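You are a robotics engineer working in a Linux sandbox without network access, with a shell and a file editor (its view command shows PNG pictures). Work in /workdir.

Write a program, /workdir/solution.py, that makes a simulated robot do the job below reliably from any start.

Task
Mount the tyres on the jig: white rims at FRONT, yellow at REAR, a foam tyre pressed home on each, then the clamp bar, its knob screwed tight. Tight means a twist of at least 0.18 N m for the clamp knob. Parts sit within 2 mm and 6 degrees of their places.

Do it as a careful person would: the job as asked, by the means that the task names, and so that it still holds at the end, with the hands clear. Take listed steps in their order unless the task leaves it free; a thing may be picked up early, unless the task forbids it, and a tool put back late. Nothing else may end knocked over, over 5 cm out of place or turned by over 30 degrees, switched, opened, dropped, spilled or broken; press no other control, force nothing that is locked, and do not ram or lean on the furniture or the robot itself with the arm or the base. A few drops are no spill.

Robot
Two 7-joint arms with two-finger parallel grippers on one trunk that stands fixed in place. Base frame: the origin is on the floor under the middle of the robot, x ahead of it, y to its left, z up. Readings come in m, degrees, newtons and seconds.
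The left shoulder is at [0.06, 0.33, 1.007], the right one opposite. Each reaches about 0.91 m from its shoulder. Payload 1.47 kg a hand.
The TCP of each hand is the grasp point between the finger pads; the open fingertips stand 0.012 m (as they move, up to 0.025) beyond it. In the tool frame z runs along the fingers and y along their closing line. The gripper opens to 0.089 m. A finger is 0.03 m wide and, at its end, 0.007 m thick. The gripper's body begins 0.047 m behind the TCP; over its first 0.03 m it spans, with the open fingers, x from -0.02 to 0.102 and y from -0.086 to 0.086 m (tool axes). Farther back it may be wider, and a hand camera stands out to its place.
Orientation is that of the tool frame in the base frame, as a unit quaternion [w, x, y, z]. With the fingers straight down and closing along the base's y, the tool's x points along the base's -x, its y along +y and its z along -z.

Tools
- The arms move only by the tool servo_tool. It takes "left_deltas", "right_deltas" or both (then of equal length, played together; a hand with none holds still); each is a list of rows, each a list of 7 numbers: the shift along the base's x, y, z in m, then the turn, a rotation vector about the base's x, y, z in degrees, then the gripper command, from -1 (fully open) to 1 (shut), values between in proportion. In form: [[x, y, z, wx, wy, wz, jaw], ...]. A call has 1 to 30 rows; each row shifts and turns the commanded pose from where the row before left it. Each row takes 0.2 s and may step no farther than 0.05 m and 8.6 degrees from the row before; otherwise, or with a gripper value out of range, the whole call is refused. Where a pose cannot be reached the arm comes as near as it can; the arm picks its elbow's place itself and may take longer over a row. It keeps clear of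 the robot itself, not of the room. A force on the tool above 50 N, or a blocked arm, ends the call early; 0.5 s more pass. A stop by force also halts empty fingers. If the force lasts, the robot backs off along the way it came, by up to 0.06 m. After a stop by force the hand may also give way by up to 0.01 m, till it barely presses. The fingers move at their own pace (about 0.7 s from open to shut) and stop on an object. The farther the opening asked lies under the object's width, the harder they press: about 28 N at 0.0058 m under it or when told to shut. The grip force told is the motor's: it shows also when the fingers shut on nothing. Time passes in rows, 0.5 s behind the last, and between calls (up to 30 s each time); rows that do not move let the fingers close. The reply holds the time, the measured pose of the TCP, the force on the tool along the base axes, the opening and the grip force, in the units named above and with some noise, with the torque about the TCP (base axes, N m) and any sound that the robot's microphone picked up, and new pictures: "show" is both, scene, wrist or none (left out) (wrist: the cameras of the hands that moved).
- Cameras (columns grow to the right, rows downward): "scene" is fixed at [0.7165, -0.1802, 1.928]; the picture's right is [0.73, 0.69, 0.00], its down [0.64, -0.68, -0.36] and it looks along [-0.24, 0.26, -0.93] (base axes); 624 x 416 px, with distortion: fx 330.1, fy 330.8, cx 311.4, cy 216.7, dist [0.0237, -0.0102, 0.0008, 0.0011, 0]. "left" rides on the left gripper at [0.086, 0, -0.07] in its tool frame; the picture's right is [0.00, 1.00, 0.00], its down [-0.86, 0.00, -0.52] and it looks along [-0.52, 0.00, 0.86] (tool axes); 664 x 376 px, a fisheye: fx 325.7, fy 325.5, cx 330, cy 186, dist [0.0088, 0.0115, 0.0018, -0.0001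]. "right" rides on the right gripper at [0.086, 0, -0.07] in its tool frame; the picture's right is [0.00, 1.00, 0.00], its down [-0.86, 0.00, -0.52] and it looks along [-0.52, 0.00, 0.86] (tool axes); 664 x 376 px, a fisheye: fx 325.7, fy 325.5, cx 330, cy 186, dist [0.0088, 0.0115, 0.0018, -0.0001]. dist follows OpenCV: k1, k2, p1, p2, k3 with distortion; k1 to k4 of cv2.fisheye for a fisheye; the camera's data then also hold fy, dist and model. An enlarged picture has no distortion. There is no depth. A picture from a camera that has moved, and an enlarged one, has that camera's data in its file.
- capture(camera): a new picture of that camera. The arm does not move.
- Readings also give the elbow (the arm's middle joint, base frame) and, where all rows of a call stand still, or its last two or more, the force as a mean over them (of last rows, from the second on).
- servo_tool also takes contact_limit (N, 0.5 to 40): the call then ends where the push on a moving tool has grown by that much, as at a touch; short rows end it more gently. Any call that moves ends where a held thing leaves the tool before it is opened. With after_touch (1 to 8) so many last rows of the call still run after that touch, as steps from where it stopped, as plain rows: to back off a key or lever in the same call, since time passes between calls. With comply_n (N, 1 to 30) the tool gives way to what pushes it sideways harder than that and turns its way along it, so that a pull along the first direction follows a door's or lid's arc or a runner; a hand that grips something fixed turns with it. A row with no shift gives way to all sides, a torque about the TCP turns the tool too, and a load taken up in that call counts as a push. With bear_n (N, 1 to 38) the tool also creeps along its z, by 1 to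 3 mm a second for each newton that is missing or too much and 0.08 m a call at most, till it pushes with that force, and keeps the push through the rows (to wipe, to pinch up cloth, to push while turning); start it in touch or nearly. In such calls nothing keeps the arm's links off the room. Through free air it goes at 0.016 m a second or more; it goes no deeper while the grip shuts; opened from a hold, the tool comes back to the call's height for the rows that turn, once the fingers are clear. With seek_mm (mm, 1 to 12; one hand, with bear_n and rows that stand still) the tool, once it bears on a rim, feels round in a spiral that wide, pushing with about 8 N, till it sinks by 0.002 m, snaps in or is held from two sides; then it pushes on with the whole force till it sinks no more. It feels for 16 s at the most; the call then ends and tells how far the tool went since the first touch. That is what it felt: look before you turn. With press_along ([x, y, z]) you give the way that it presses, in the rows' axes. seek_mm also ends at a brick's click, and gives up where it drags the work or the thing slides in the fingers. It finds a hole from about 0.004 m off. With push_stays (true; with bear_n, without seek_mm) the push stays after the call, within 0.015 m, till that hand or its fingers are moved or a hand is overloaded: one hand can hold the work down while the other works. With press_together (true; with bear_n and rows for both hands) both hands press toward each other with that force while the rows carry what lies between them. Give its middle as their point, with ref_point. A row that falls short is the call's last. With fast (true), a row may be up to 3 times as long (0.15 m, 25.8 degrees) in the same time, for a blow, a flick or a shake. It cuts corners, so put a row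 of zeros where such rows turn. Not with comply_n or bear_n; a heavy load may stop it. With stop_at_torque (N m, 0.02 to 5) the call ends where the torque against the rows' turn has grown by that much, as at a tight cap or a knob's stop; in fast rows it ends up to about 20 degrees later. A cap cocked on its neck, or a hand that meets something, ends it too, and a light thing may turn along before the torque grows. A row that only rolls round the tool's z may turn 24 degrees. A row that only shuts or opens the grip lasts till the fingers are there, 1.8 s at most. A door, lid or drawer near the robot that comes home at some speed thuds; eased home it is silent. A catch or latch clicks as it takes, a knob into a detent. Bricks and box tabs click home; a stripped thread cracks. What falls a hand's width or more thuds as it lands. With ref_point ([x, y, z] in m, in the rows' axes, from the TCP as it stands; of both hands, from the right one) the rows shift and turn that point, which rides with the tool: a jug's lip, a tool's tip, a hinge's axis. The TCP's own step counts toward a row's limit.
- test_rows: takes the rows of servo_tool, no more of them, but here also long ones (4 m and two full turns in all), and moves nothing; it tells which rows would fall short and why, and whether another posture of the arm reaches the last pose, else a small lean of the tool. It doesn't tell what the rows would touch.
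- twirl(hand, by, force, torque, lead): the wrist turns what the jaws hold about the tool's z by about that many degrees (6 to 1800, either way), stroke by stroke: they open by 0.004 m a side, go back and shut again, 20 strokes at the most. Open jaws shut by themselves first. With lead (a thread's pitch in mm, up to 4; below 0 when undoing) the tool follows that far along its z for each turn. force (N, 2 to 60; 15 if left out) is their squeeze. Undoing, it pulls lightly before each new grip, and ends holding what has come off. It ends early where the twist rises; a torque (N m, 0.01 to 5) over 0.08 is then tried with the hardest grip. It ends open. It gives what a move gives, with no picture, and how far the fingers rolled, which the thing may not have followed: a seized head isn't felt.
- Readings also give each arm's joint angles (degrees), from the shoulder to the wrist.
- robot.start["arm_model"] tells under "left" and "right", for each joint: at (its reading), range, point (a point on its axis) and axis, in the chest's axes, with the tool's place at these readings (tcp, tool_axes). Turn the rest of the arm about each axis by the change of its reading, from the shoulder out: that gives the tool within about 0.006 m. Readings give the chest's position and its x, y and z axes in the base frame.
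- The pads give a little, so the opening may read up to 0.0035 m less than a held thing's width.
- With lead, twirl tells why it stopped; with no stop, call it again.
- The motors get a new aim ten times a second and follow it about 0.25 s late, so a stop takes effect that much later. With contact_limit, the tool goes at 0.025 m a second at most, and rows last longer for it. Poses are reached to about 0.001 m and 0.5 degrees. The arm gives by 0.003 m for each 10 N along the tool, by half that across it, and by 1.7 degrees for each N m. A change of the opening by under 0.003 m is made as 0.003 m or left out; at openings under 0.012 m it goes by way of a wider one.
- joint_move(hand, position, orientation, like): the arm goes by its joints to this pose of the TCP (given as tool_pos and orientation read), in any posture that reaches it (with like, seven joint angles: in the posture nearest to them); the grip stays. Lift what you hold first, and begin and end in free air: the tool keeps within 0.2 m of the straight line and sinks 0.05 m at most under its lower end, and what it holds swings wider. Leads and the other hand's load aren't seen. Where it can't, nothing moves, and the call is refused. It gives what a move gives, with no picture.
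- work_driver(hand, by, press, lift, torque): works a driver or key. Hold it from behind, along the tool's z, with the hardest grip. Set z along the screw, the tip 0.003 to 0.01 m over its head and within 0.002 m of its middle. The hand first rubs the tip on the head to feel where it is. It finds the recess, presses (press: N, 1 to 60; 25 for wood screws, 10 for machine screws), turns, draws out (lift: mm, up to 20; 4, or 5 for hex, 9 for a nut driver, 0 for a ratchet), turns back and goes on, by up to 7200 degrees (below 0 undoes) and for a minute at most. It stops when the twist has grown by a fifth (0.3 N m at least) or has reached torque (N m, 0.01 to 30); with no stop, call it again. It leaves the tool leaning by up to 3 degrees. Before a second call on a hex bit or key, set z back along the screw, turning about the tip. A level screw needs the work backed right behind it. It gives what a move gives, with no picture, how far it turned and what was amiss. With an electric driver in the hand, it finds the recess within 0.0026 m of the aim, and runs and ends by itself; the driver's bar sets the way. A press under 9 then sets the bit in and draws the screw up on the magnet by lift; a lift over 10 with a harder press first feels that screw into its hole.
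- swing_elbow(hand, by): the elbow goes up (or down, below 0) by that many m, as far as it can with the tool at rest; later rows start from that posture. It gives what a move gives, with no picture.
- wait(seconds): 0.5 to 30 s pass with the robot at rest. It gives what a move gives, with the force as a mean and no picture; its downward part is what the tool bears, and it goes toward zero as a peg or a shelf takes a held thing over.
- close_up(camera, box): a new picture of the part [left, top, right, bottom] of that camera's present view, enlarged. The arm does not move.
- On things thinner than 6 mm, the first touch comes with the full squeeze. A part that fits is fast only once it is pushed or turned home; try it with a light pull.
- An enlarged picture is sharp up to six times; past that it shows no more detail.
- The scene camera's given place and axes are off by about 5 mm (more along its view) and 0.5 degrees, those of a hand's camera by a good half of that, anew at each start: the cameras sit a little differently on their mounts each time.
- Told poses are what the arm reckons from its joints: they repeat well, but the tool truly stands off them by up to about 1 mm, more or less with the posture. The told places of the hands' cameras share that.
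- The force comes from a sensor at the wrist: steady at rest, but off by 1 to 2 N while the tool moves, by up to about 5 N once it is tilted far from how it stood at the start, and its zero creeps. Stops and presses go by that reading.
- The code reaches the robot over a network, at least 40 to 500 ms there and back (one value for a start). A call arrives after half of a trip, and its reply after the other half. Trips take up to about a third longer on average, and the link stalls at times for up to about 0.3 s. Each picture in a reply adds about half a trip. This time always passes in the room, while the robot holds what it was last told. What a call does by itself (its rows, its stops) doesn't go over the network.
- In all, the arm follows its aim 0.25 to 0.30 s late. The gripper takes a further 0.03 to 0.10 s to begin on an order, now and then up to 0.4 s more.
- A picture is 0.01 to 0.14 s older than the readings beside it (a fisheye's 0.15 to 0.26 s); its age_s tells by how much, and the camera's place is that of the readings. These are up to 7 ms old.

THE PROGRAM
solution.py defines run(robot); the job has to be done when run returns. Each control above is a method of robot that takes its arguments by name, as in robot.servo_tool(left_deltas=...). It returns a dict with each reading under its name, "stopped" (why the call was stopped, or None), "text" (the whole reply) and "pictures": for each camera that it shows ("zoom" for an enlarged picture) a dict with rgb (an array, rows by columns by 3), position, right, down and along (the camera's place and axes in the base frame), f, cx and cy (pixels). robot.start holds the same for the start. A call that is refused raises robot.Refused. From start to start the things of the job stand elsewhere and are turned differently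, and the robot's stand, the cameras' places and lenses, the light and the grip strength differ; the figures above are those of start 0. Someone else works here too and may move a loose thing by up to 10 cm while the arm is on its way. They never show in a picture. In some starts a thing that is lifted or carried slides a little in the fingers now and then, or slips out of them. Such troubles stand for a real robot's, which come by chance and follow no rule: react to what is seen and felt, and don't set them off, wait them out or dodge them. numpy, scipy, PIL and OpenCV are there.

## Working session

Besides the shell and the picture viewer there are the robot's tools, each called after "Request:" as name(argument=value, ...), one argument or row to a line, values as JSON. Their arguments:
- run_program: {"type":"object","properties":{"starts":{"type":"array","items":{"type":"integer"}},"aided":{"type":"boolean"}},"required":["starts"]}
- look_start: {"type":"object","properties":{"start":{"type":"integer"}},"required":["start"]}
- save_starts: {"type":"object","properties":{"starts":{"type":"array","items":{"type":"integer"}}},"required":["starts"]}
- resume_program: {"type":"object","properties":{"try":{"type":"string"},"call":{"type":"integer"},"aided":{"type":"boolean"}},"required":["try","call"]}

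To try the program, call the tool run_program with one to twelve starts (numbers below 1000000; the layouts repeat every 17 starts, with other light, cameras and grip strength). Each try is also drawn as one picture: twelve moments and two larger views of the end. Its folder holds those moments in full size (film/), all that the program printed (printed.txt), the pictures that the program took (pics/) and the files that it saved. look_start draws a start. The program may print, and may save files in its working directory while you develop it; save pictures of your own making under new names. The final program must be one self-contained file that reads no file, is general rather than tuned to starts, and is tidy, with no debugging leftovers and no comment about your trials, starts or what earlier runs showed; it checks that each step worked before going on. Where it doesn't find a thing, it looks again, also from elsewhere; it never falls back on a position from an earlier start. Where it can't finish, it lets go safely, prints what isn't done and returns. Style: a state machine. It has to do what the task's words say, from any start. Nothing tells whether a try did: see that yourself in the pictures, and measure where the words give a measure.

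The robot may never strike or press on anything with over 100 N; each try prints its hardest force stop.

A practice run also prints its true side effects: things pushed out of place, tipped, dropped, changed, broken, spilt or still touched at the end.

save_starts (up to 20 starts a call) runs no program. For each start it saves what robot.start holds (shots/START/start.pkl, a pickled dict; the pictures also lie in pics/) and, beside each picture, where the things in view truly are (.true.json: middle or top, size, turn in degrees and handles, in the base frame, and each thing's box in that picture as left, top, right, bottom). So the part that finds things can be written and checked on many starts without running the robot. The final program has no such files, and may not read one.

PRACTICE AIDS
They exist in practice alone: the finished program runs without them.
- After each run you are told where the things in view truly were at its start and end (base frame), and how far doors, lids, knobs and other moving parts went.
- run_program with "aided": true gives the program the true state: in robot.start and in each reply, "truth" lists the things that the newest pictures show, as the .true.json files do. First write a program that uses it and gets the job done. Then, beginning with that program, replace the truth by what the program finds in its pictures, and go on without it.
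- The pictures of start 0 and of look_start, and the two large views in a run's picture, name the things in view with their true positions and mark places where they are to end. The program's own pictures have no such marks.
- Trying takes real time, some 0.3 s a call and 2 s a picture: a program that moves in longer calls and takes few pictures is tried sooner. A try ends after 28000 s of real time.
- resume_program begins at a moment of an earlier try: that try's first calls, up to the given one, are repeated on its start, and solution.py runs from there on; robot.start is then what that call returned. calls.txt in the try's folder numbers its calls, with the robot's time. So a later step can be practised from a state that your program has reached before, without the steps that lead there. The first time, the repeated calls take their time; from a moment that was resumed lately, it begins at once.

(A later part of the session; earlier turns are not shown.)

View /workdir/v/scene0.png

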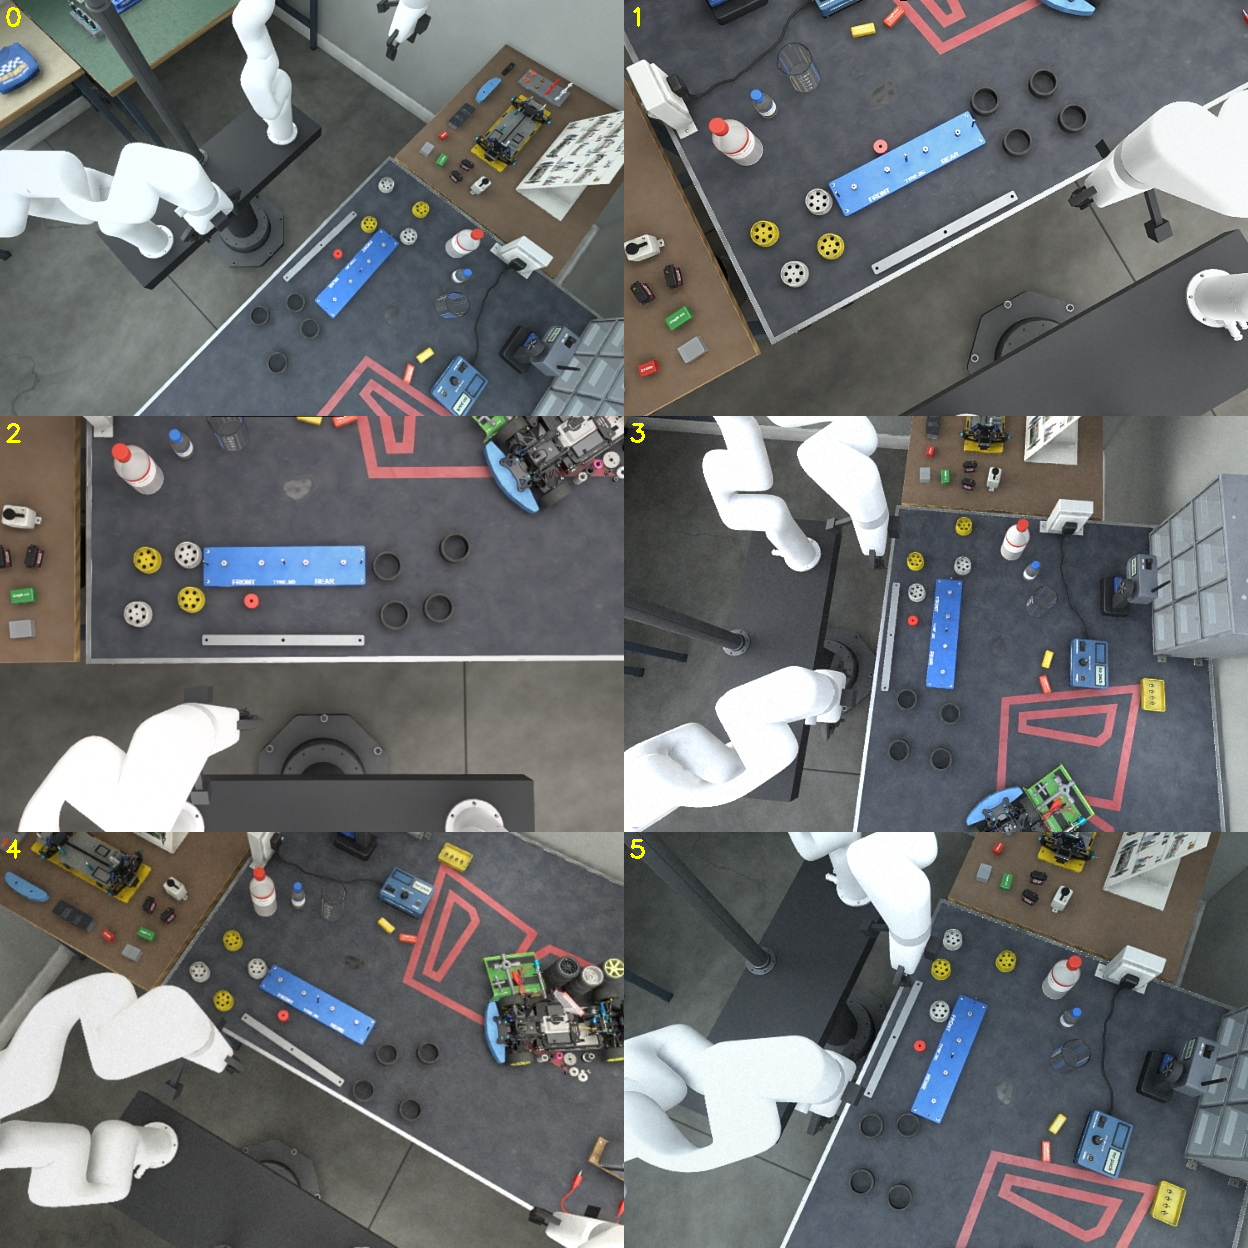

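View /workdir/v/scene1.png

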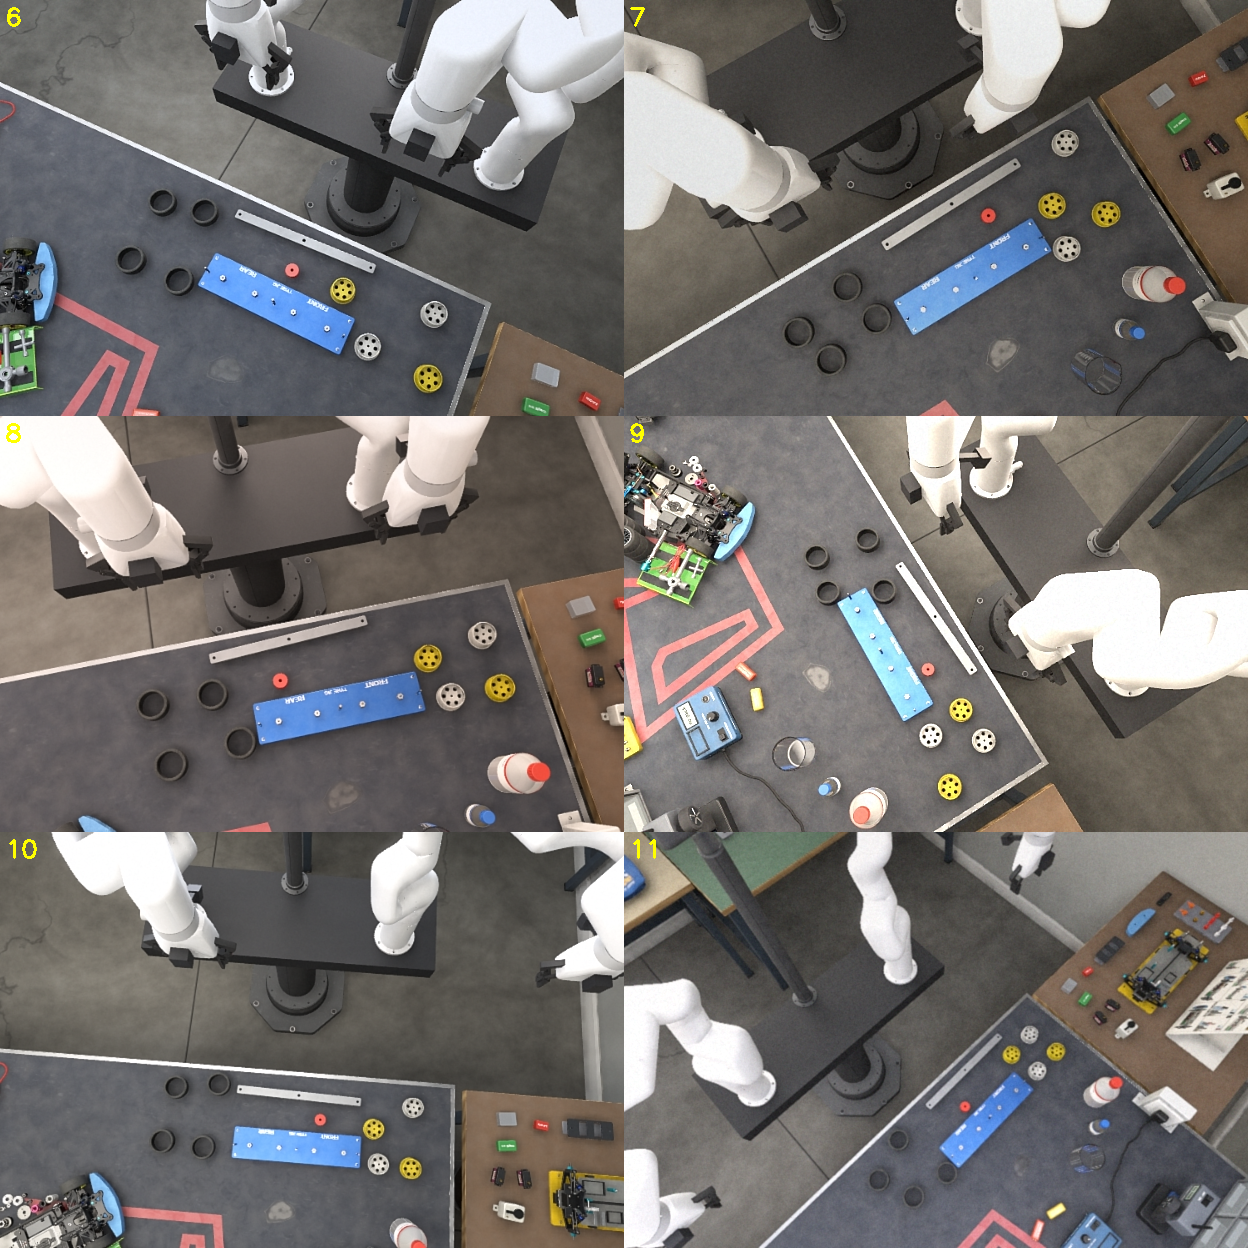

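View /workdir/v/scene2.png

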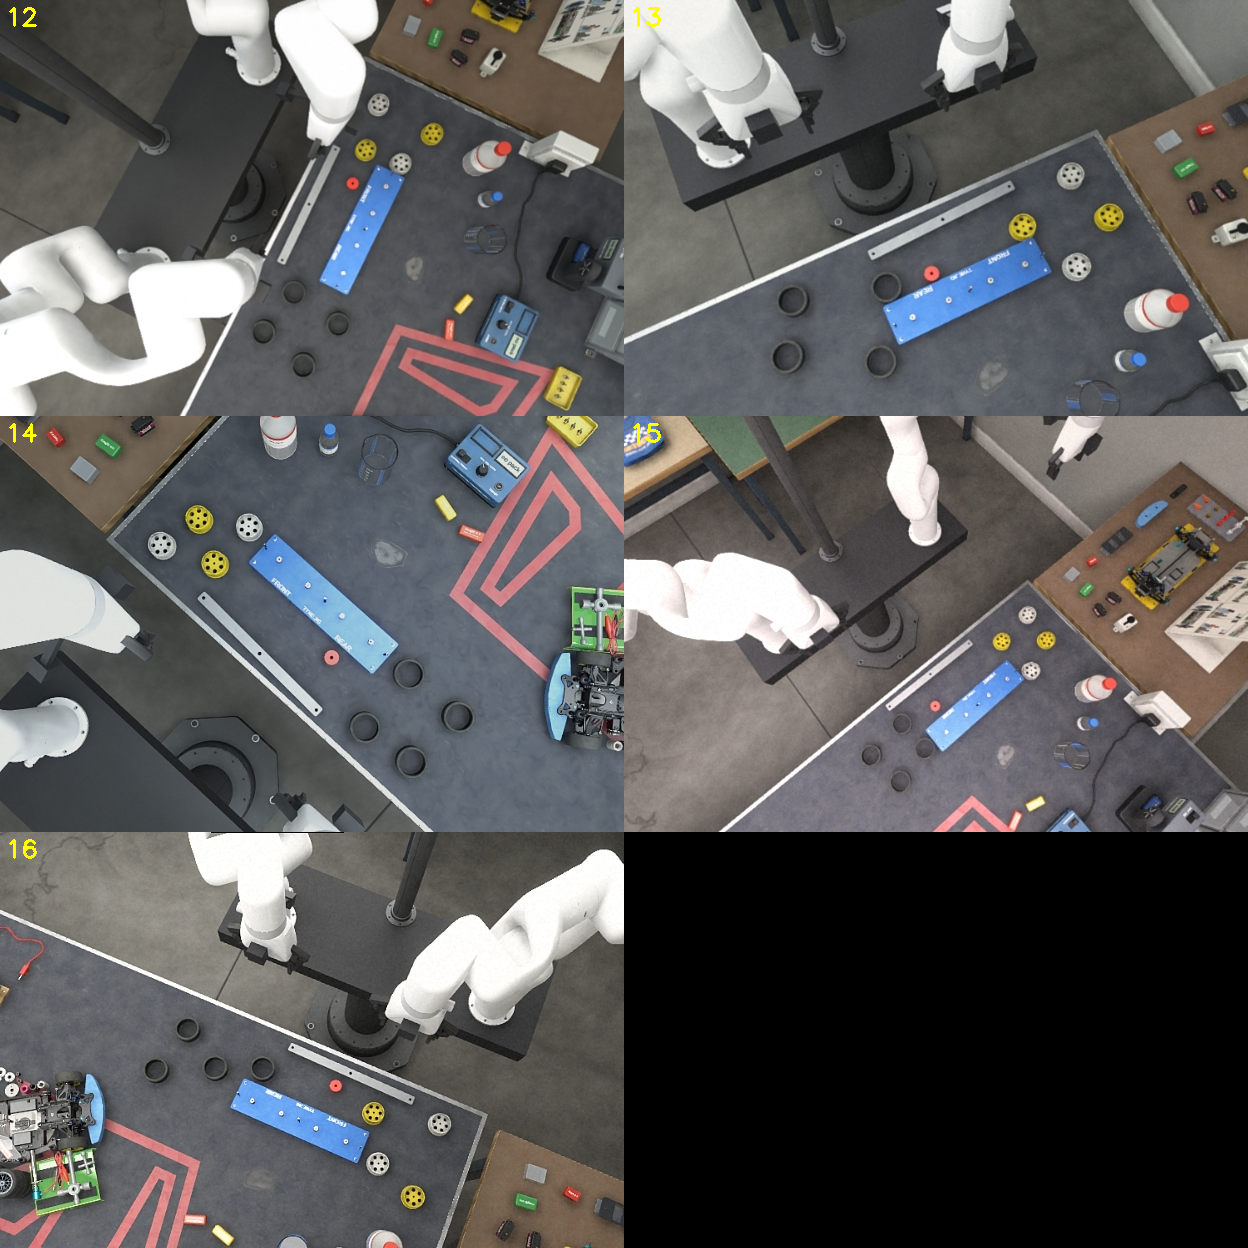

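```bash
cd /workdir; cat > lib0.py <<'EOF'
import numpy as np, cv2, pickle, json
from scipy.spatial.transform import Rotation as Rot

def quat2R(q):
    return Rot.from_quat([q[1], q[2], q[3], q[0]]).as_matrix()
DOWN = np.array([[-1.,0,0],[0,1,0],[0,0,-1]])
def down(yaw=0., pitch=0.):
    return Rot.from_euler('z', yaw, degrees=True).as_matrix() @ Rot.from_euler('y', pitch, degrees=True).as_matrix() @ DOWN

class Arm:
    def __init__(s, robot, name):
        s.r=robot; s.n=name; s.jaw=-1.; s.upd(robot.start)
    def upd(s, rep):
        s.rep=rep
        s.p=np.array(rep[s.n+'_tool_pos'],float); s.R=quat2R(rep[s.n+'_orientation'])
        s.F=np.array(rep[s.n+'_force']); s.op=rep[s.n+'_opening']
    def rows(s, rows, **k):
        rep=s.r.servo_tool(**{s.n+'_deltas':[[float(x) for x in r] for r in rows]}, **k)
        s.upd(rep); return rep
    def go(s, p=None, R=None, step=0.04, ang=8., jaw=None, hold=0, **k):
        if jaw is not None: s.jaw=jaw
        d=np.zeros(3) if p is None else np.array(p)-s.p
        w=np.zeros(3) if R is None else Rot.from_matrix(R@s.R.T).as_rotvec(degrees=True)
        n=int(max(1,np.ceil(np.linalg.norm(d)/step),np.ceil(np.linalg.norm(w)/ang)))
        rows=[list(d/n)+list(w/n)+[s.jaw]]*n+[[0]*6+[s.jaw]]*hold
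        for i in range(0,len(rows),30):
            rep=s.rows(rows[i:i+30], **k)
            if rep['stopped']: print('STOP',rep['stopped']); break
        return rep
def save(name, pic):
    pickle.dump(pic, open(name+'.pkl','wb'))
def truth(rep, name):
    return [t for t in rep['truth'] if t['name']==name] if isinstance(rep['truth'],list) else rep['truth']
EOF
cat lib0.py > solution.py; cat >> solution.py <<'EOF'

def run(robot):
    print(robot.start['truth'])
    L=Arm(robot,'left'); R=Arm(robot,'right')
    rep=robot.close_up(camera='scene', box=[300,200,430,330]); print(rep['text']); print(rep.keys(), {k:(v if k!='rgb' else v.shape) for k,v in rep['pictures']['zoom'].items()})
    R.go([0.45,-0.3,1.1],down())
    rep=L.go([0.55,0.3,1.1],down())
    print(rep['text'])
    rep=L.go([0.70,0.09,0.98],down(0,20),hold=2,show='wrist')
    print(rep['text']); print(rep.get('truth'))
    rep=robot.close_up(camera='left', box=[230,80,430,200]); print(rep['text']); print({k:(v if k!='rgb' else v.shape) for k,v in rep['pictures']['zoom'].items()})
    rep=L.go([0.66,0.09,0.90],down(0,0),hold=2,show='wrist')
    rep=robot.close_up(camera='left', box=[230,80,430,200])
    rep=L.go([0.66,0.20,0.90],down(0,0),hold=2,show='wrist')
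    rep=L.go([0.60,0.20,0.90],down(0,-25),hold=2,show='wrist')
    rep=L.go([0.60,0.09,0.90],down(0,-25),hold=2,show='wrist')
    rep=L.go([0.61,0.232,0.90],down(0,0),hold=2,show='wrist')
    rep=L.go([0.60,0.076,0.88],down(0,0),hold=2,show='wrist')
    rep=L.go([0.60,0.3,1.0],down(0,0))
    rep=R.go([0.60,-0.137,0.9],down(0,0),hold=2,show='wrist')
    rep=R.go([0.60,-0.137,0.9],down(0,-25),hold=2,show='wrist')
EOF
```

```text
(no output)
```

Request:
run_program(
  starts=[0],
  aided=true,
)

```text
start 0: the program ran to its end; ended at 29 s after 15 calls; force stops 0; side effects: none; picture: runs/002_start0/film.png
truly, at the start (base frame, m): white rim middle [0.728, 0.291, 0.833], turned -61.0 degrees; white rim middle [0.549, 0.392, 0.833], turned -36.0 degrees; yellow rim middle [0.699, 0.4, 0.833], turned -54.0 degrees; yellow rim middle [0.601, 0.232, 0.833], turned -20.0 degrees; clamp bar middle [0.53, 0.062, 0.825], turned -92.0 degrees; foam tyre middle [0.6, -0.137, 0.832], turned -97.0 degrees; foam tyre middle [0.545, -0.243, 0.832], turned -89.0 degrees; foam tyre middle [0.688, -0.162, 0.832], turned -82.0 degrees; foam tyre middle [0.683, -0.3, 0.832], turned -84.0 degrees; clamp knob middle [0.593, 0.076, 0.83], turned 35.0 degrees
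truly, at the end (base frame, m): white rim middle [0.728, 0.291, 0.833], turned -61.0 degrees; yellow rim middle [0.699, 0.4, 0.833], turned -54.0 degrees; yellow rim middle [0.601, 0.232, 0.833], turned -20.0 degrees; clamp bar middle [0.53, 0.062, 0.825], turned -92.0 degrees; foam tyre middle [0.6, -0.137, 0.832], turned -97.0 degrees; foam tyre middle [0.545, -0.243, 0.832], turned -89.0 degrees; foam tyre middle [0.688, -0.162, 0.832], turned -82.0 degrees; foam tyre middle [0.683, -0.3, 0.832], turned -84.0 degrees; clamp knob middle [0.593, 0.076, 0.83], turned 35.0 degrees; lid middle [0.87, 0.37, 0.983], turned -90.0 degrees; fuel bottle middle [0.87, 0.37, 0.904], turned -90.0 degrees; lid middle [0.93, 0.29, 0.903], turned -90.0 degrees; shock oil bottle middle [0.93, 0.29, 0.864], turned -90.0 degrees; lab beaker middle [0.96, 0.19, 0.867], turned -90.0 degrees; front foam wheel middle [0.816, -0.477, 0.85], turned -57.0 degrees; receiver battery middle [0.99, -0.05, 0.827], turned -70.0 degrees
91, 0.833], 'size': [0.054, 0.054, 0.026], 'yaw': -61.0, 'tilt': 0, 'foot_top_z': [0.82, 0.846]}, {'name': 'white rim', 'centre': [0.549, 0.392, 0.833], 'size': [0.054, 0.054, 0.026], 'yaw': -36.0, 'tilt': 0, 'foot_top_z': [0.82, 0.846]}, {'name': 'yellow rim', 'centre': [0.699, 0.4, 0.833], 'size': [0.054, 0.054, 0.026], 'yaw': -54.0, 'tilt': 0, 'foot_top_z': [0.82, 0.846]}, {'name': 'yellow rim', 'centre': [0.601, 0.232, 0.833], 'size': [0.054, 0.054, 0.026], 'yaw': -20.0, 'tilt': 0, 'foot_top_z': [0.82, 0.846]}, {'name': 'clamp bar', 'centre': [0.53, 0.062, 0.825], 'size': [0.34, 0.022, 0.01], 'yaw': -92.0, 'tilt': 0, 'foot_top_z': [0.82, 0.83]}, {'name': 'foam tyre', 'centre': [0.6, -0.137, 0.832], 'size': [0.062, 0.062, 0.024], 'yaw': -97.0, 'tilt': 0, 'foot_top_z':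 [0.82, 0.844]}, {'name': 'foam tyre', 'centre': [0.545, -0.243, 0.832], 'size': [0.062, 0.062, 0.024], 'yaw': -89.0, 'tilt': 0, 'foot_top_z': [0.82, 0.844]}, {'name': 'foam tyre', 'centre': [0.688, -0.162, 0.832], 'size': [0.062, 0.062, 0.024], 'yaw': -82.0, 'tilt': 0, 'foot_top_z': [0.82, 0.844]}, {'name': 'foam tyre', 'centre': [0.683, -0.3, 0.832], 'size': [0.062, 0.062, 0.024], 'yaw': -84.0, 'tilt': 0, 'foot_top_z': [0.82, 0.844]}, {'name': 'clamp knob', 'centre': [0.593, 0.076, 0.83], 'size': [0.03, 0.03, 0.02], 'yaw': 35.0, 'tilt': 0, 'foot_top_z': [0.82, 0.84]}, {'name': 'lid', 'centre': [0.87, 0.37, 0.983], 'size': [0.03, 0.03, 0.016], 'yaw': -90.0, 'tilt': 0, 'foot_top_z': [0.975, 0.991]}, {'name': 'fuel bottle', 'centre': [0.87, 0.37, 0.904], 'size': [0.068, 0.068, 0.168], 'yaw': -90.0, 'tilt': 0, 'foot_top_z': [0.82, 0.988]}, {'name': 'lid', 'centre': [0.93, 0.29, 0.903], 'size': [0.022, 0.022, 0.016], 'yaw': -90.0, 'tilt': 0, 'foot_top_z': [0.895, 0.911]}, {'name': 'shock oil bottle', 'centre': [0.93, 0.29, 0.864], 'size': [0.038, 0.038, 0.088], 'yaw': -90.0, 'tilt': 0, 'foot_top_z': [0.82, 0.908]}, {'name': 'lab beaker', 'centre': [0.96, 0.19, 0.867], 'size': [0.075, 0.071, 0.095], 'yaw': -90.0, 'tilt': 0, 'foot_top_z': [0.82, 0.915]}, {'name': 'receiver battery', 'centre': [0.995, 0.025, 0.827], 'size': [0.052, 0.021, 0.014], 'yaw': -105.0, 'tilt': 0, 'foot_top_z': [0.82, 0.834]}]
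3.10 times; it has an f, cx and cy of its own
{'position': array([0.5717, 0.1741, 1.116 ]), 'right': array([0.0027, 1.    , 0.0044]), 'down': array([ 0.9454, -0.0039,  0.326 ]), 'along': array([ 0.326 ,  0.0033, -0.9454]), 'f': 1011.0, 'cx': 331.8, 'cy': 485.7, 'age_s': 0.205, 'rgb': (664, 664, 3)}
```

```bash
cd /workdir; ls -R runs/002_start0; cat runs/002_start0/calls.txt | cut -c1-250; cut -c1-400 runs/002_start0/printed.txt
```

```text
runs/002_start0:
calls.txt
film
film.png
pics
printed.txt
solution.py

runs/002_start0/film:
00_0s.png
01_0s.png
02_6s.png
03_6s.png
04_11s.png
05_11s.png
06_18s.png
07_18s.png
08_24s.png
09_24s.png
10_29s.png
11_29s.png

runs/002_start0/pics:
000_left.json
000_left.png
000_right.json
000_right.png
000_scene.json
000_scene.png
001_zoom.json
001_zoom.png
005_left.json
005_left.png
006_zoom.json
006_zoom.png
007_left.json
007_left.png
009_zoom.json
009_zoom.png
010_left.json
010_left.png
011_left.json
011_left.png
012_left.json
012_left.png
014_left.json
014_left.png
015_left.json
015_left.png
018_right.json
018_right.png
019_right.json
019_right.png
1 0.1 s close_up
2 2.0 s servo_tool
3 6.1 s servo_tool
4 8.1 s servo_tool
5 8.4 s close_up
6 11.3 s servo_tool
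7 11.6 s close_up
8 13.5 s servo_tool
9 15.8 s servo_tool
10 17.6 s servo_tool
11 19.7 s servo_tool
12 21.8 s servo_tool
13 24.0 s servo_tool
14 26.8 s servo_tool
15 28.8 s servo_tool
[{'name': 'white rim', 'centre': [0.728, 0.291, 0.833], 'size': [0.054, 0.054, 0.026], 'yaw': -61.0, 'tilt': 0, 'foot_top_z': [0.82, 0.846]}, {'name': 'white rim', 'centre': [0.549, 0.392, 0.833], 'size': [0.054, 0.054, 0.026], 'yaw': -36.0, 'tilt': 0, 'foot_top_z': [0.82, 0.846]}, {'name': 'yellow rim', 'centre': [0.699, 0.4, 0.833], 'size': [0.054, 0.054, 0.026], 'yaw': -54.0, 'tilt': 0, 'foot_t
3.20 times; it has an f, cx and cy of its own
dict_keys(['stopped', 'text', '3.20 times; it has an f, cx and cy of its own', 'truth', 'pictures']) {'position': array([ 0.7165, -0.1802,  1.928 ]), 'right': array([0.7284, 0.6852, 0.    ]), 'down': array([ 0.6403, -0.6806, -0.3561]), 'along': array([-0.244 ,  0.2593, -0.9345]), 'f': 1056.4, 'cx': 141.2, 'cy': 53.2, 'age_s': 0.026, 'rgb': (414, 624, 3)}
time_s: 6.1
left_tool_pos: [0.5492, 0.3017, 1.1003]
left_orientation: [0.001, 0.0, 1.0, -0.002]
left_force: [-0.5, 0.1, -0.3]
left_wrist_torque: [-0.01, -0.08, 0.0]
left_opening: 0.0887
left_finger_force: 0.1
left_joint angles: [-102.9, -13.8, 96.2, 91.6, 14.0, 86.9, 172.8]
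left_elbow: [0.128, 0.268, 1.2899]
right_tool_pos: [0.45, -0.2999, 1.1002]
right_orientation: [-0.001, 0.0, 1.0, 0.0]
right_force: [0.0, 0.1, -0.3]
right_wrist_torque: [-0.02, 0.01, -0.01]
right_opening: 0.0887
right_finger_force: 0.0
right_joint angles: [54.1, -22.8, -39.5, 111.6, -14.2, 86.6, -162.2]
right_elbow: [0.042, -0.4112, 1.293]
left joints allow a turn about the tool's z of: [350.0, -30.0]
chest position: [0.0, -0.0, 1.0068]
chest axes: [[1.0, 0.0, 0.0], [0.0, 1.0, 0.0], [0.0, 0.0, 1.0]]
time_s: 8.1
left_tool_pos: [0.6398, 0.1737, 1.0274]
left_orientation: [-0.106, 0.001, 0.994, 0.003]
left_force: [-0.6, 0.3, 0.1]
left_wrist_torque: [-0.05, -0.08, 0.0]
left_opening: 0.0887
left_finger_force: 0.1
left_joint angles: [-143.9, -61.8, 94.1, 37.1, 67.8, 122.0, 175.6]
left_elbow: [0.3008, 0.219, 1.1421]
left hand out of reach, approached as far as the arm can: row 5 (row 5: joint 7 at its end (1 is at the shoulder); short by 0.007 m and 1.0 degrees)
right_tool_pos: [0.4499, -0.3004, 1.0997]
right_orientation: [-0.001, 0.0, 1.0, 0.0]
right_force: [0.1, -0.2, 0.1]
right_wrist_torque: [0.02, 0.01, -0.01]
right_opening: 0.0887
right_finger_force: 0.1
right_joint angles: [54.1, -22.8, -39.5, 111.6, -14.2, 86.6, -162.2]
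right_elbow: [0.042, -0.4112, 1.293]
left joints allow a turn about the tool's z of: [360.0, 0.0]
chest position: [0.0, -0.0, 1.0068]
chest axes: [[1.0, -0.0002, 0.0], [0.0002, 1.0, 0.0], [0.0, 0.0, 1.0]]
[{'name': 'white rim', 'centre': [0.728, 0.291, 0.833], 'size': [0.054, 0.054, 0.026], 'yaw': -61.0, 'tilt': 0, 'foot_top_z': [0.82, 0.846]}, {'name': 'white rim', 'centre': [0.549, 0.392, 0.833], 'size': [0.054, 0.054, 0.026], 'yaw': -36.0, 'tilt': 0, 'foot_top_z': [0.82, 0.846]}, {'name': 'yellow rim', 'centre': [0.699, 0.4, 0.833], 'size': [0.054, 0.054, 0.026], 'yaw': -54.0, 'tilt': 0, 'foot_t
3.10 times; it has an f, cx and cy of its own
{'position': array([0.5717, 0.1741, 1.116 ]), 'right': array([0.0027, 1.    , 0.0044]), 'down': array([ 0.9454, -0.0039,  0.326 ]), 'along': array([ 0.326 ,  0.0033, -0.9454]), 'f': 1011.0, 'cx': 331.8, 'cy': 485.7, 'age_s': 0.205, 'rgb': (664, 664, 3)}
```

View /workdir/runs/002_start0/film.png

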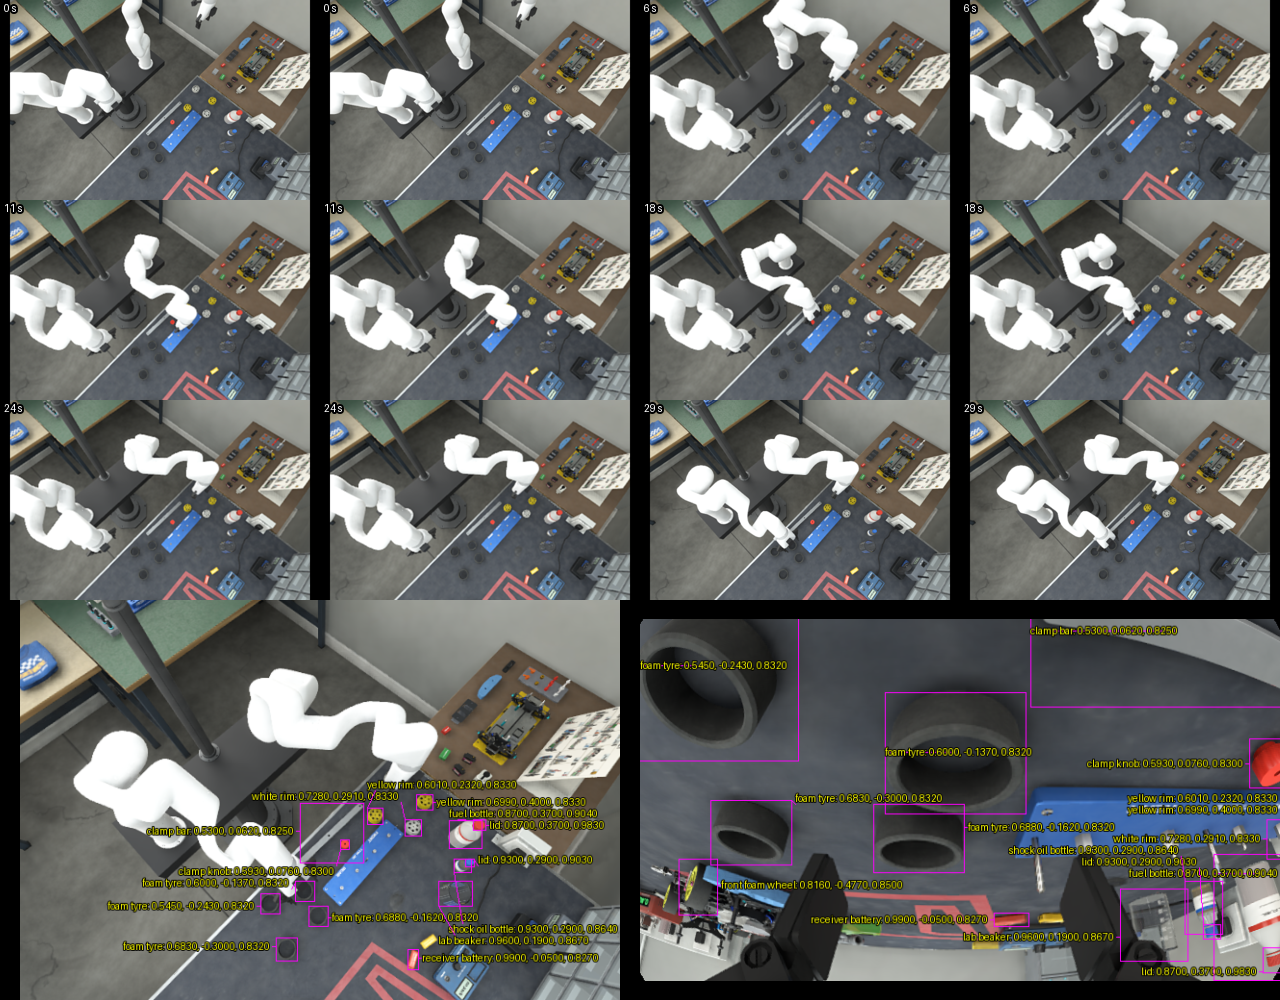

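```bash
cd /workdir; cat > mont.py <<'EOF'
import sys, cv2, numpy as np, os
def montage(files, out, cols=2, scale=1.0, rot=False):
    ims=[]
    for f in files:
        im=cv2.imread(f)
        if rot: im=im[::-1,::-1].copy()
        if scale!=1: im=cv2.resize(im,None,fx=scale,fy=scale,interpolation=cv2.INTER_AREA if scale<1 else cv2.INTER_CUBIC)
        cv2.putText(im,os.path.basename(f)[:-4],(5,18),0,0.55,(0,255,255),1)
        ims.append(im)
    H=max(i.shape[0] for i in ims); W=max(i.shape[1] for i in ims)
    ims=[cv2.copyMakeBorder(i,0,H-i.shape[0],0,W-i.shape[1],0) for i in ims]
    while len(ims)%cols: ims.append(np.zeros_like(ims[0]))
    cv2.imwrite(out,np.vstack([np.hstack(ims[i:i+cols]) for i in range(0,len(ims),cols)]))
if __name__=='__main__':
    montage(sys.argv[4:], sys.argv[1], int(sys.argv[2]), float(sys.argv[3]))
EOF
P=runs/002_start0/pics; python3 mont.py v/a.png 2 1 $P/005_left.png $P/007_left.png $P/010_left.png $P/012_left.png $P/014_left.png $P/015_left.png $P/018_right.png $P/001_zoom.png; python3 mont.py v/b.png 2 1 $P/006_zoom.png $P/009_zoom.png
```

```text
(no output)
```

View /workdir/v/a.png

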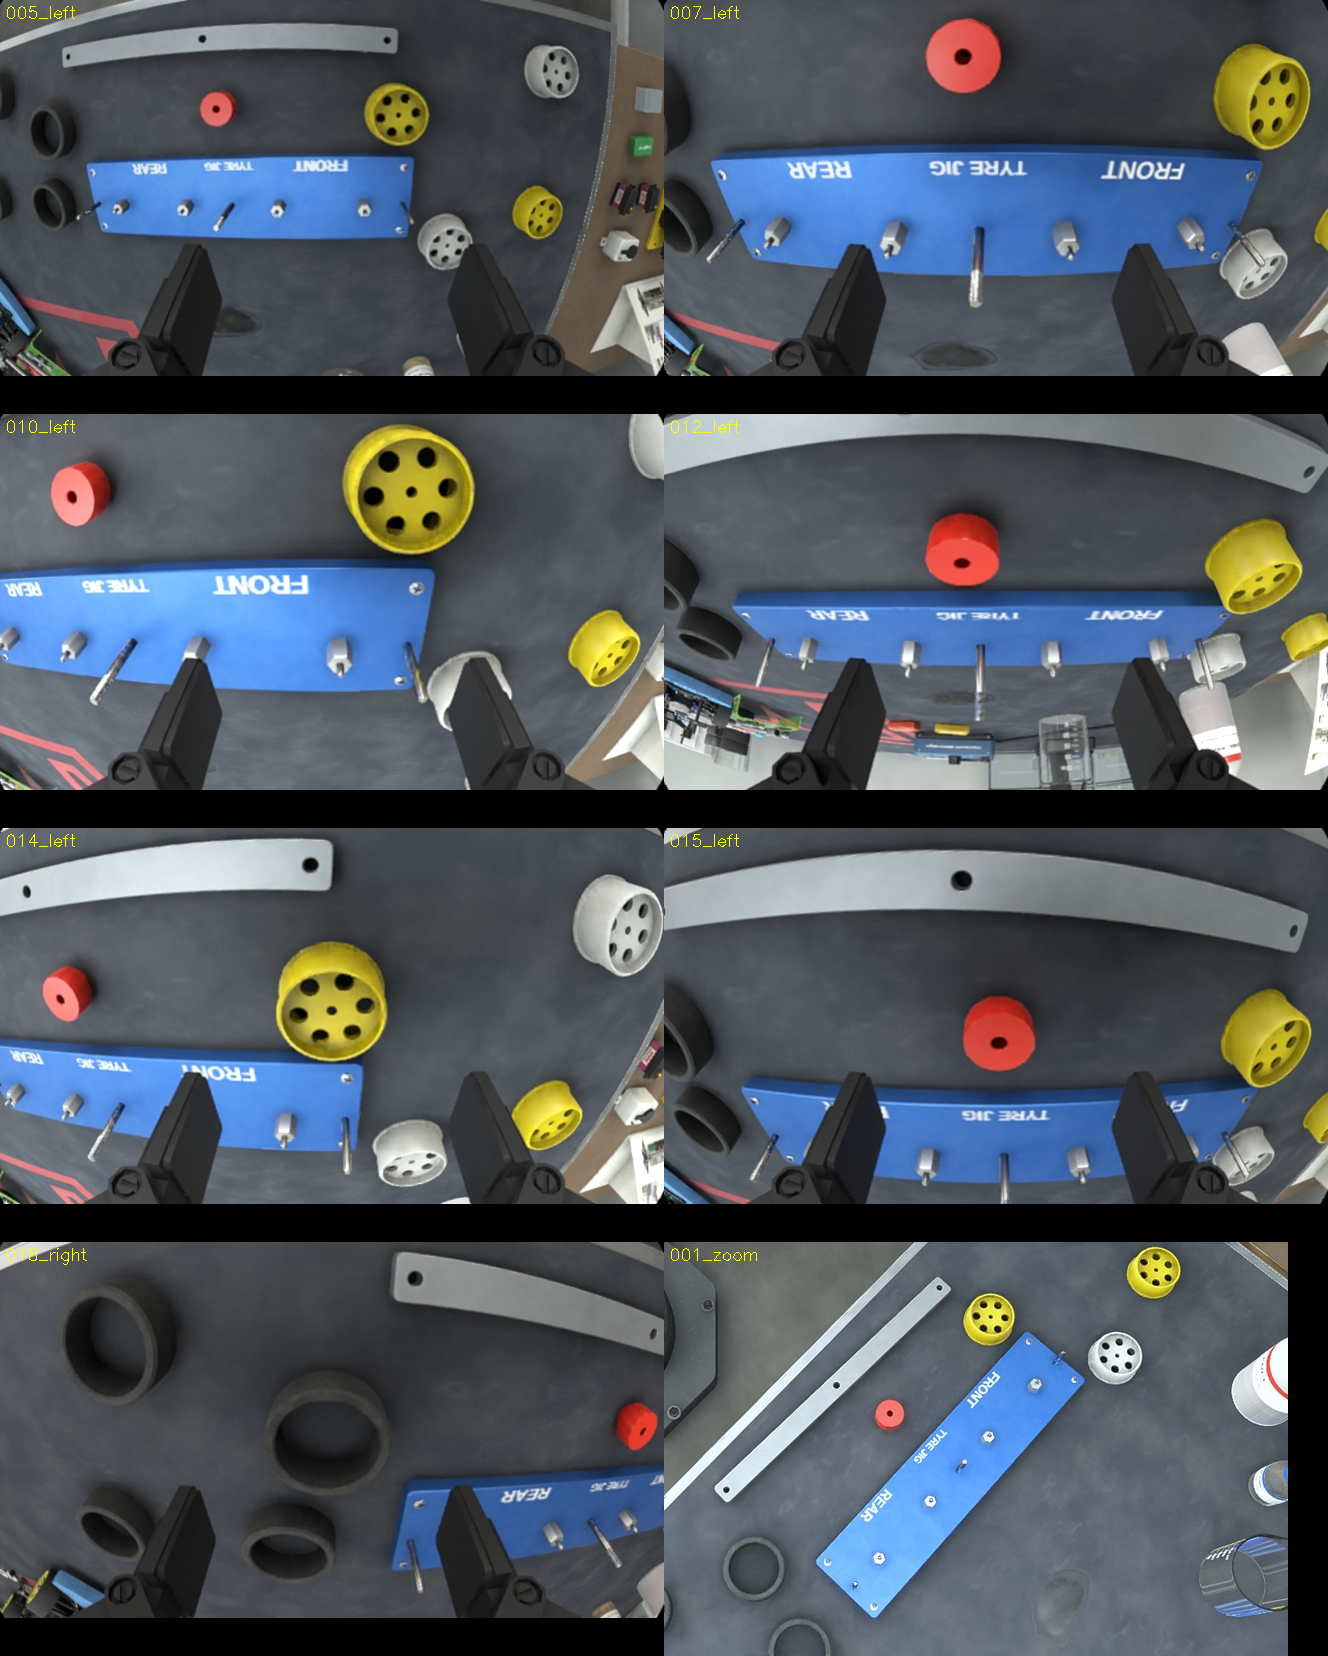

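View /workdir/v/b.png

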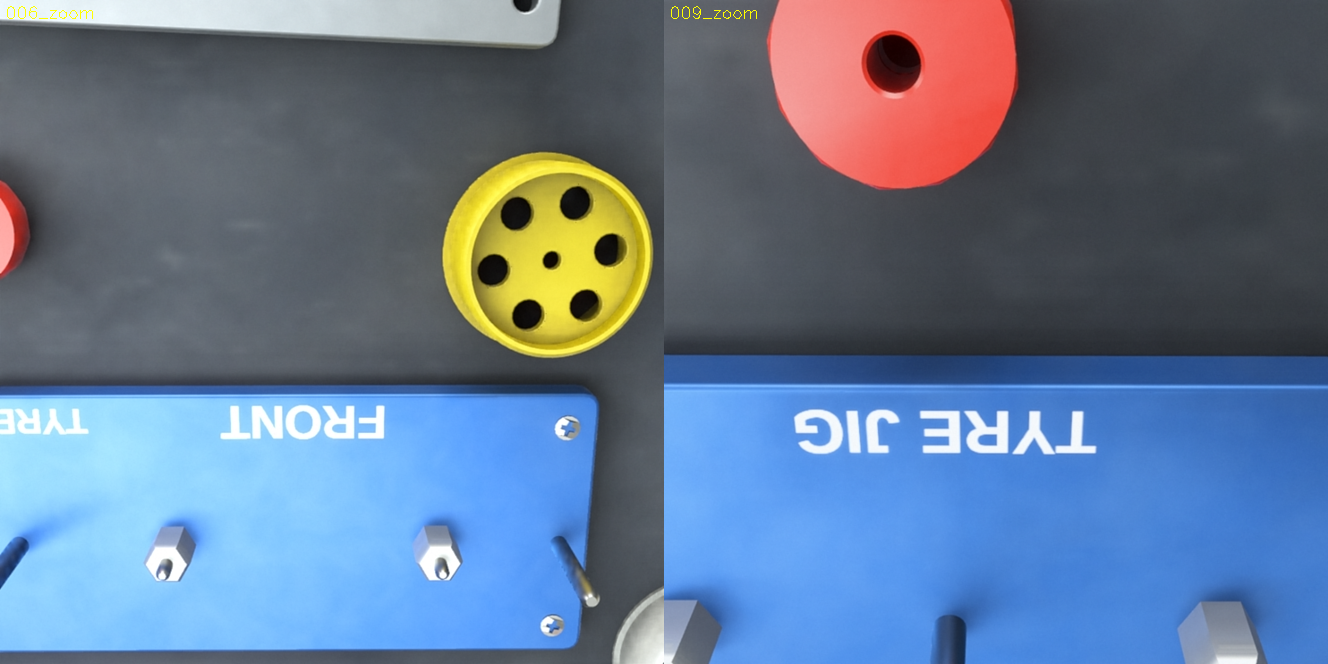

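```bash
cd /workdir; cat > geo.py <<'EOF'
import numpy as np, cv2, pickle, json
from scipy.spatial.transform import Rotation as Rot
class Cam:
    def __init__(s, pic):
        s.rgb=pic['rgb']; s.c=np.array(pic['position'],float)
        M=np.array([pic['right'],pic['down'],pic['along']],float)
        u,_,vt=np.linalg.svd(M); s.R=u@vt
        s.fx=pic['f']; s.fy=pic.get('fy',pic['f']); s.cx=pic['cx']; s.cy=pic['cy']
        s.model=pic.get('model'); s.k=np.array(pic.get('dist',[0]*5),float)
    def project(s,P):
        q=(np.asarray(P,float)-s.c)@s.R.T
        x,y,z=q[...,0],q[...,1],q[...,2]
        if s.model=='fisheye':
            r=np.hypot(x,y)+1e-12; t=np.arctan2(r,z); t2=t*t; k=s.k
            d=t*(1+t2*(k[0]+t2*(k[1]+t2*(k[2]+t2*k[3]))))/r
            u,v=x*d,y*d
        else:
            z=np.maximum(z,1e-6); u,v=x/z,y/z
            if s.model=='radial':
                k1,k2,p1,p2,k3=s.k; r2=u*u+v*v; g=1+r2*(k1+r2*(k2+r2*k3))
                u,v=u*g+2*p1*u*v+p2*(r2+2*u*u), v*g+p1*(r2+2*v*v)+2*p2*u*v
        return np.stack([u*s.fx+s.cx,v*s.fy+s.cy],-1)
    def ray(s,px):
        px=np.asarray(px,float); u=(px[...,0]-s.cx)/s.fx; v=(px[...,1]-s.cy)/s.fy
        if s.model=='fisheye':
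            d=np.hypot(u,v)+1e-12; t=d.copy(); k=s.k
            for _ in range(10):
                t2=t*t; t=d/(1+t2*(k[0]+t2*(k[1]+t2*(k[2]+t2*k[3]))))
            q=np.stack([u/d*np.sin(t),v/d*np.sin(t),np.cos(t)],-1)
        else:
            x,y=u,v
            if s.model=='radial':
                k1,k2,p1,p2,k3=s.k
                for _ in range(10):
                    r2=x*x+y*y; g=1+r2*(k1+r2*(k2+r2*k3))
                    x,y=(u-2*p1*x*y-p2*(r2+2*x*x))/g,(v-p1*(r2+2*y*y)-2*p2*x*y)/g
            q=np.stack([x,y,np.ones_like(x)],-1); q/=np.linalg.norm(q,axis=-1,keepdims=True)
        return q@s.R
    def on_plane(s,px,z):
        d=s.ray(px); return s.c+d*((z-s.c[2])/d[...,2])[...,None]
    def top(s,x0,x1,y0,y1,z,res):
        xs=np.arange(x1,x0,-res); ys=np.arange(y1,y0,-res)
        X,Y=np.meshgrid(xs,ys,indexing='ij')
        uv=s.project(np.stack([X,Y,np.full_like(X,z)],-1)).astype(np.float32)
        return cv2.remap(s.rgb,uv[...,0],uv[...,1],cv2.INTER_CUBIC),xs,ys
def load(path):
    d=json.load(open(path+'.json')); d['rgb']=cv2.imread(path+'.png')[:,:,::-1].copy(); return Cam(d)
def tri(cams,pxs):
    A=np.zeros((3,3)); b=np.zeros(3)
    for c,p in zip(cams,pxs):
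        d=c.ray(p); M=np.eye(3)-np.outer(d,d); A+=M; b+=M@c.c
    P=np.linalg.solve(A,b)
    return P,[np.round(c.project(P)-p,1) for c,p in zip(cams,pxs)]
EOF
cat > t1.py <<'EOF'
from geo import *
ims=[]
for i in range(17):
    s=pickle.load(open(f'shots/{i}/start.pkl','rb'))
    c=Cam(s['pictures']['scene'])
    im,xs,ys=c.top(0.3,1.0,-0.6,0.6,0.83,0.002)
    f=im.astype(float)
    m=((f[...,2]-f[...,0])>60).astype(np.uint8)
    n,l,st,ce=cv2.connectedComponentsWithStats(m)
    best=None
    for k in range(1,n):
        pts=np.argwhere(l==k).astype(np.float32)
        (a,b),(w,h),an=cv2.minAreaRect(pts)
        if max(w,h)*0.002>0.3 and max(w,h)*0.002<0.38:
            P=np.stack([xs[pts[:,0].astype(int)],ys[pts[:,1].astype(int)]],1)
            e,v=np.linalg.eigh(np.cov(P.T)); ax=v[:,1]*np.sign(v[1,1])
            ctr=np.array([xs[0]-a*0.002,ys[0]-b*0.002])
            pegs=[ctr+ax*t for t in (0.12,0.04,0,-0.04,-0.12)]
            print(i,ctr.round(3),round(np.degrees(np.arctan2(ax[1],ax[0]))-90,1),round(max(w,h)*2),round(min(w,h)*2),'L',[round(float(np.linalg.norm(p-[0.06,0.33])),3) for p in pegs],'R',[round(float(np.linalg.norm(p-[0.06,-0.33])),3) for p in pegs])
    im=im[:,:,::-1].copy(); cv2.putText(im,str(i),(5,25),0,0.8,(0,255,255),2); ims.append(im)
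ims.append(ims[0]*0)
g=np.vstack([np.hstack(ims[r*3:r*3+3]) for r in range(6)])
cv2.imwrite('v/tops.png',cv2.resize(g,None,fx=0.8,fy=0.8,interpolation=cv2.INTER_AREA))
EOF
python3 t1.py
```

```text
0 [0.674 0.09 ] -0.0 344 84 L [0.626, 0.646, 0.659, 0.675, 0.712] R [0.818, 0.767, 0.744, 0.722, 0.683]
1 [0.622 0.136] -0.3 340 84 L [0.568, 0.583, 0.595, 0.609, 0.643] R [0.812, 0.756, 0.73, 0.705, 0.659]
2 [0.621 0.087] 0.3 338 82 L [0.574, 0.596, 0.611, 0.629, 0.669] R [0.776, 0.723, 0.699, 0.676, 0.635]
3 [0.587 0.074] -0.3 344 86 L [0.545, 0.57, 0.586, 0.604, 0.647] R [0.744, 0.689, 0.664, 0.64, 0.598]
4 [0.627 0.134] 0.6 344 86 L [0.571, 0.588, 0.6, 0.615, 0.65] R [0.813, 0.758, 0.733, 0.708, 0.664]
5 [ 0.53  -0.079] 0.3 342 84 L [0.551, 0.597, 0.623, 0.65, 0.708] R [0.598, 0.553, 0.533, 0.515, 0.489]
6 [ 0.634 -0.016] 0.1 344 84 L [0.617, 0.65, 0.67, 0.692, 0.74] R [0.719, 0.674, 0.654, 0.636, 0.606]
7 [ 0.571 -0.028] 0.5 340 82 L [0.563, 0.602, 0.624, 0.648, 0.7] R [0.662, 0.615, 0.594, 0.575, 0.543]
8 [0.575 0.137] -0.1 338 82 L [0.52, 0.537, 0.55, 0.565, 0.603] R [0.781, 0.723, 0.695, 0.669, 0.621]
9 [ 0.589 -0.016] -0.4 340 82 L [0.576, 0.611, 0.632, 0.655, 0.704] R [0.685, 0.637, 0.615, 0.596, 0.563]
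10 [0.742 0.07 ] -0.1 344 84 L [0.696, 0.717, 0.73, 0.745, 0.781] R [0.858, 0.812, 0.791, 0.771, 0.737]
11 [0.677 0.132] 0.1 344 86 L [0.622, 0.637, 0.648, 0.661, 0.694] R [0.848, 0.795, 0.771, 0.748, 0.706]
12 [0.536 0.028] 0.2 340 84 L [0.509, 0.543, 0.564, 0.586, 0.636] R [0.674, 0.62, 0.596, 0.573, 0.533]
13 [0.634 0.025] -0.2 338 84 L [0.604, 0.632, 0.65, 0.67, 0.714] R [0.745, 0.697, 0.675, 0.655, 0.62]
14 [0.632 0.084] 0.3 340 83 L [0.585, 0.608, 0.622, 0.639, 0.679] R [0.782, 0.73, 0.706, 0.683, 0.643]
15 [0.678 0.031] 0.5 342 84 L [0.642, 0.67, 0.687, 0.705, 0.747] R [0.782, 0.736, 0.716, 0.697, 0.664]
16 [ 0.591 -0.028] -0.1 341 84 L [0.582, 0.619, 0.641, 0.664, 0.714] R [0.679, 0.632, 0.611, 0.592, 0.561]
```

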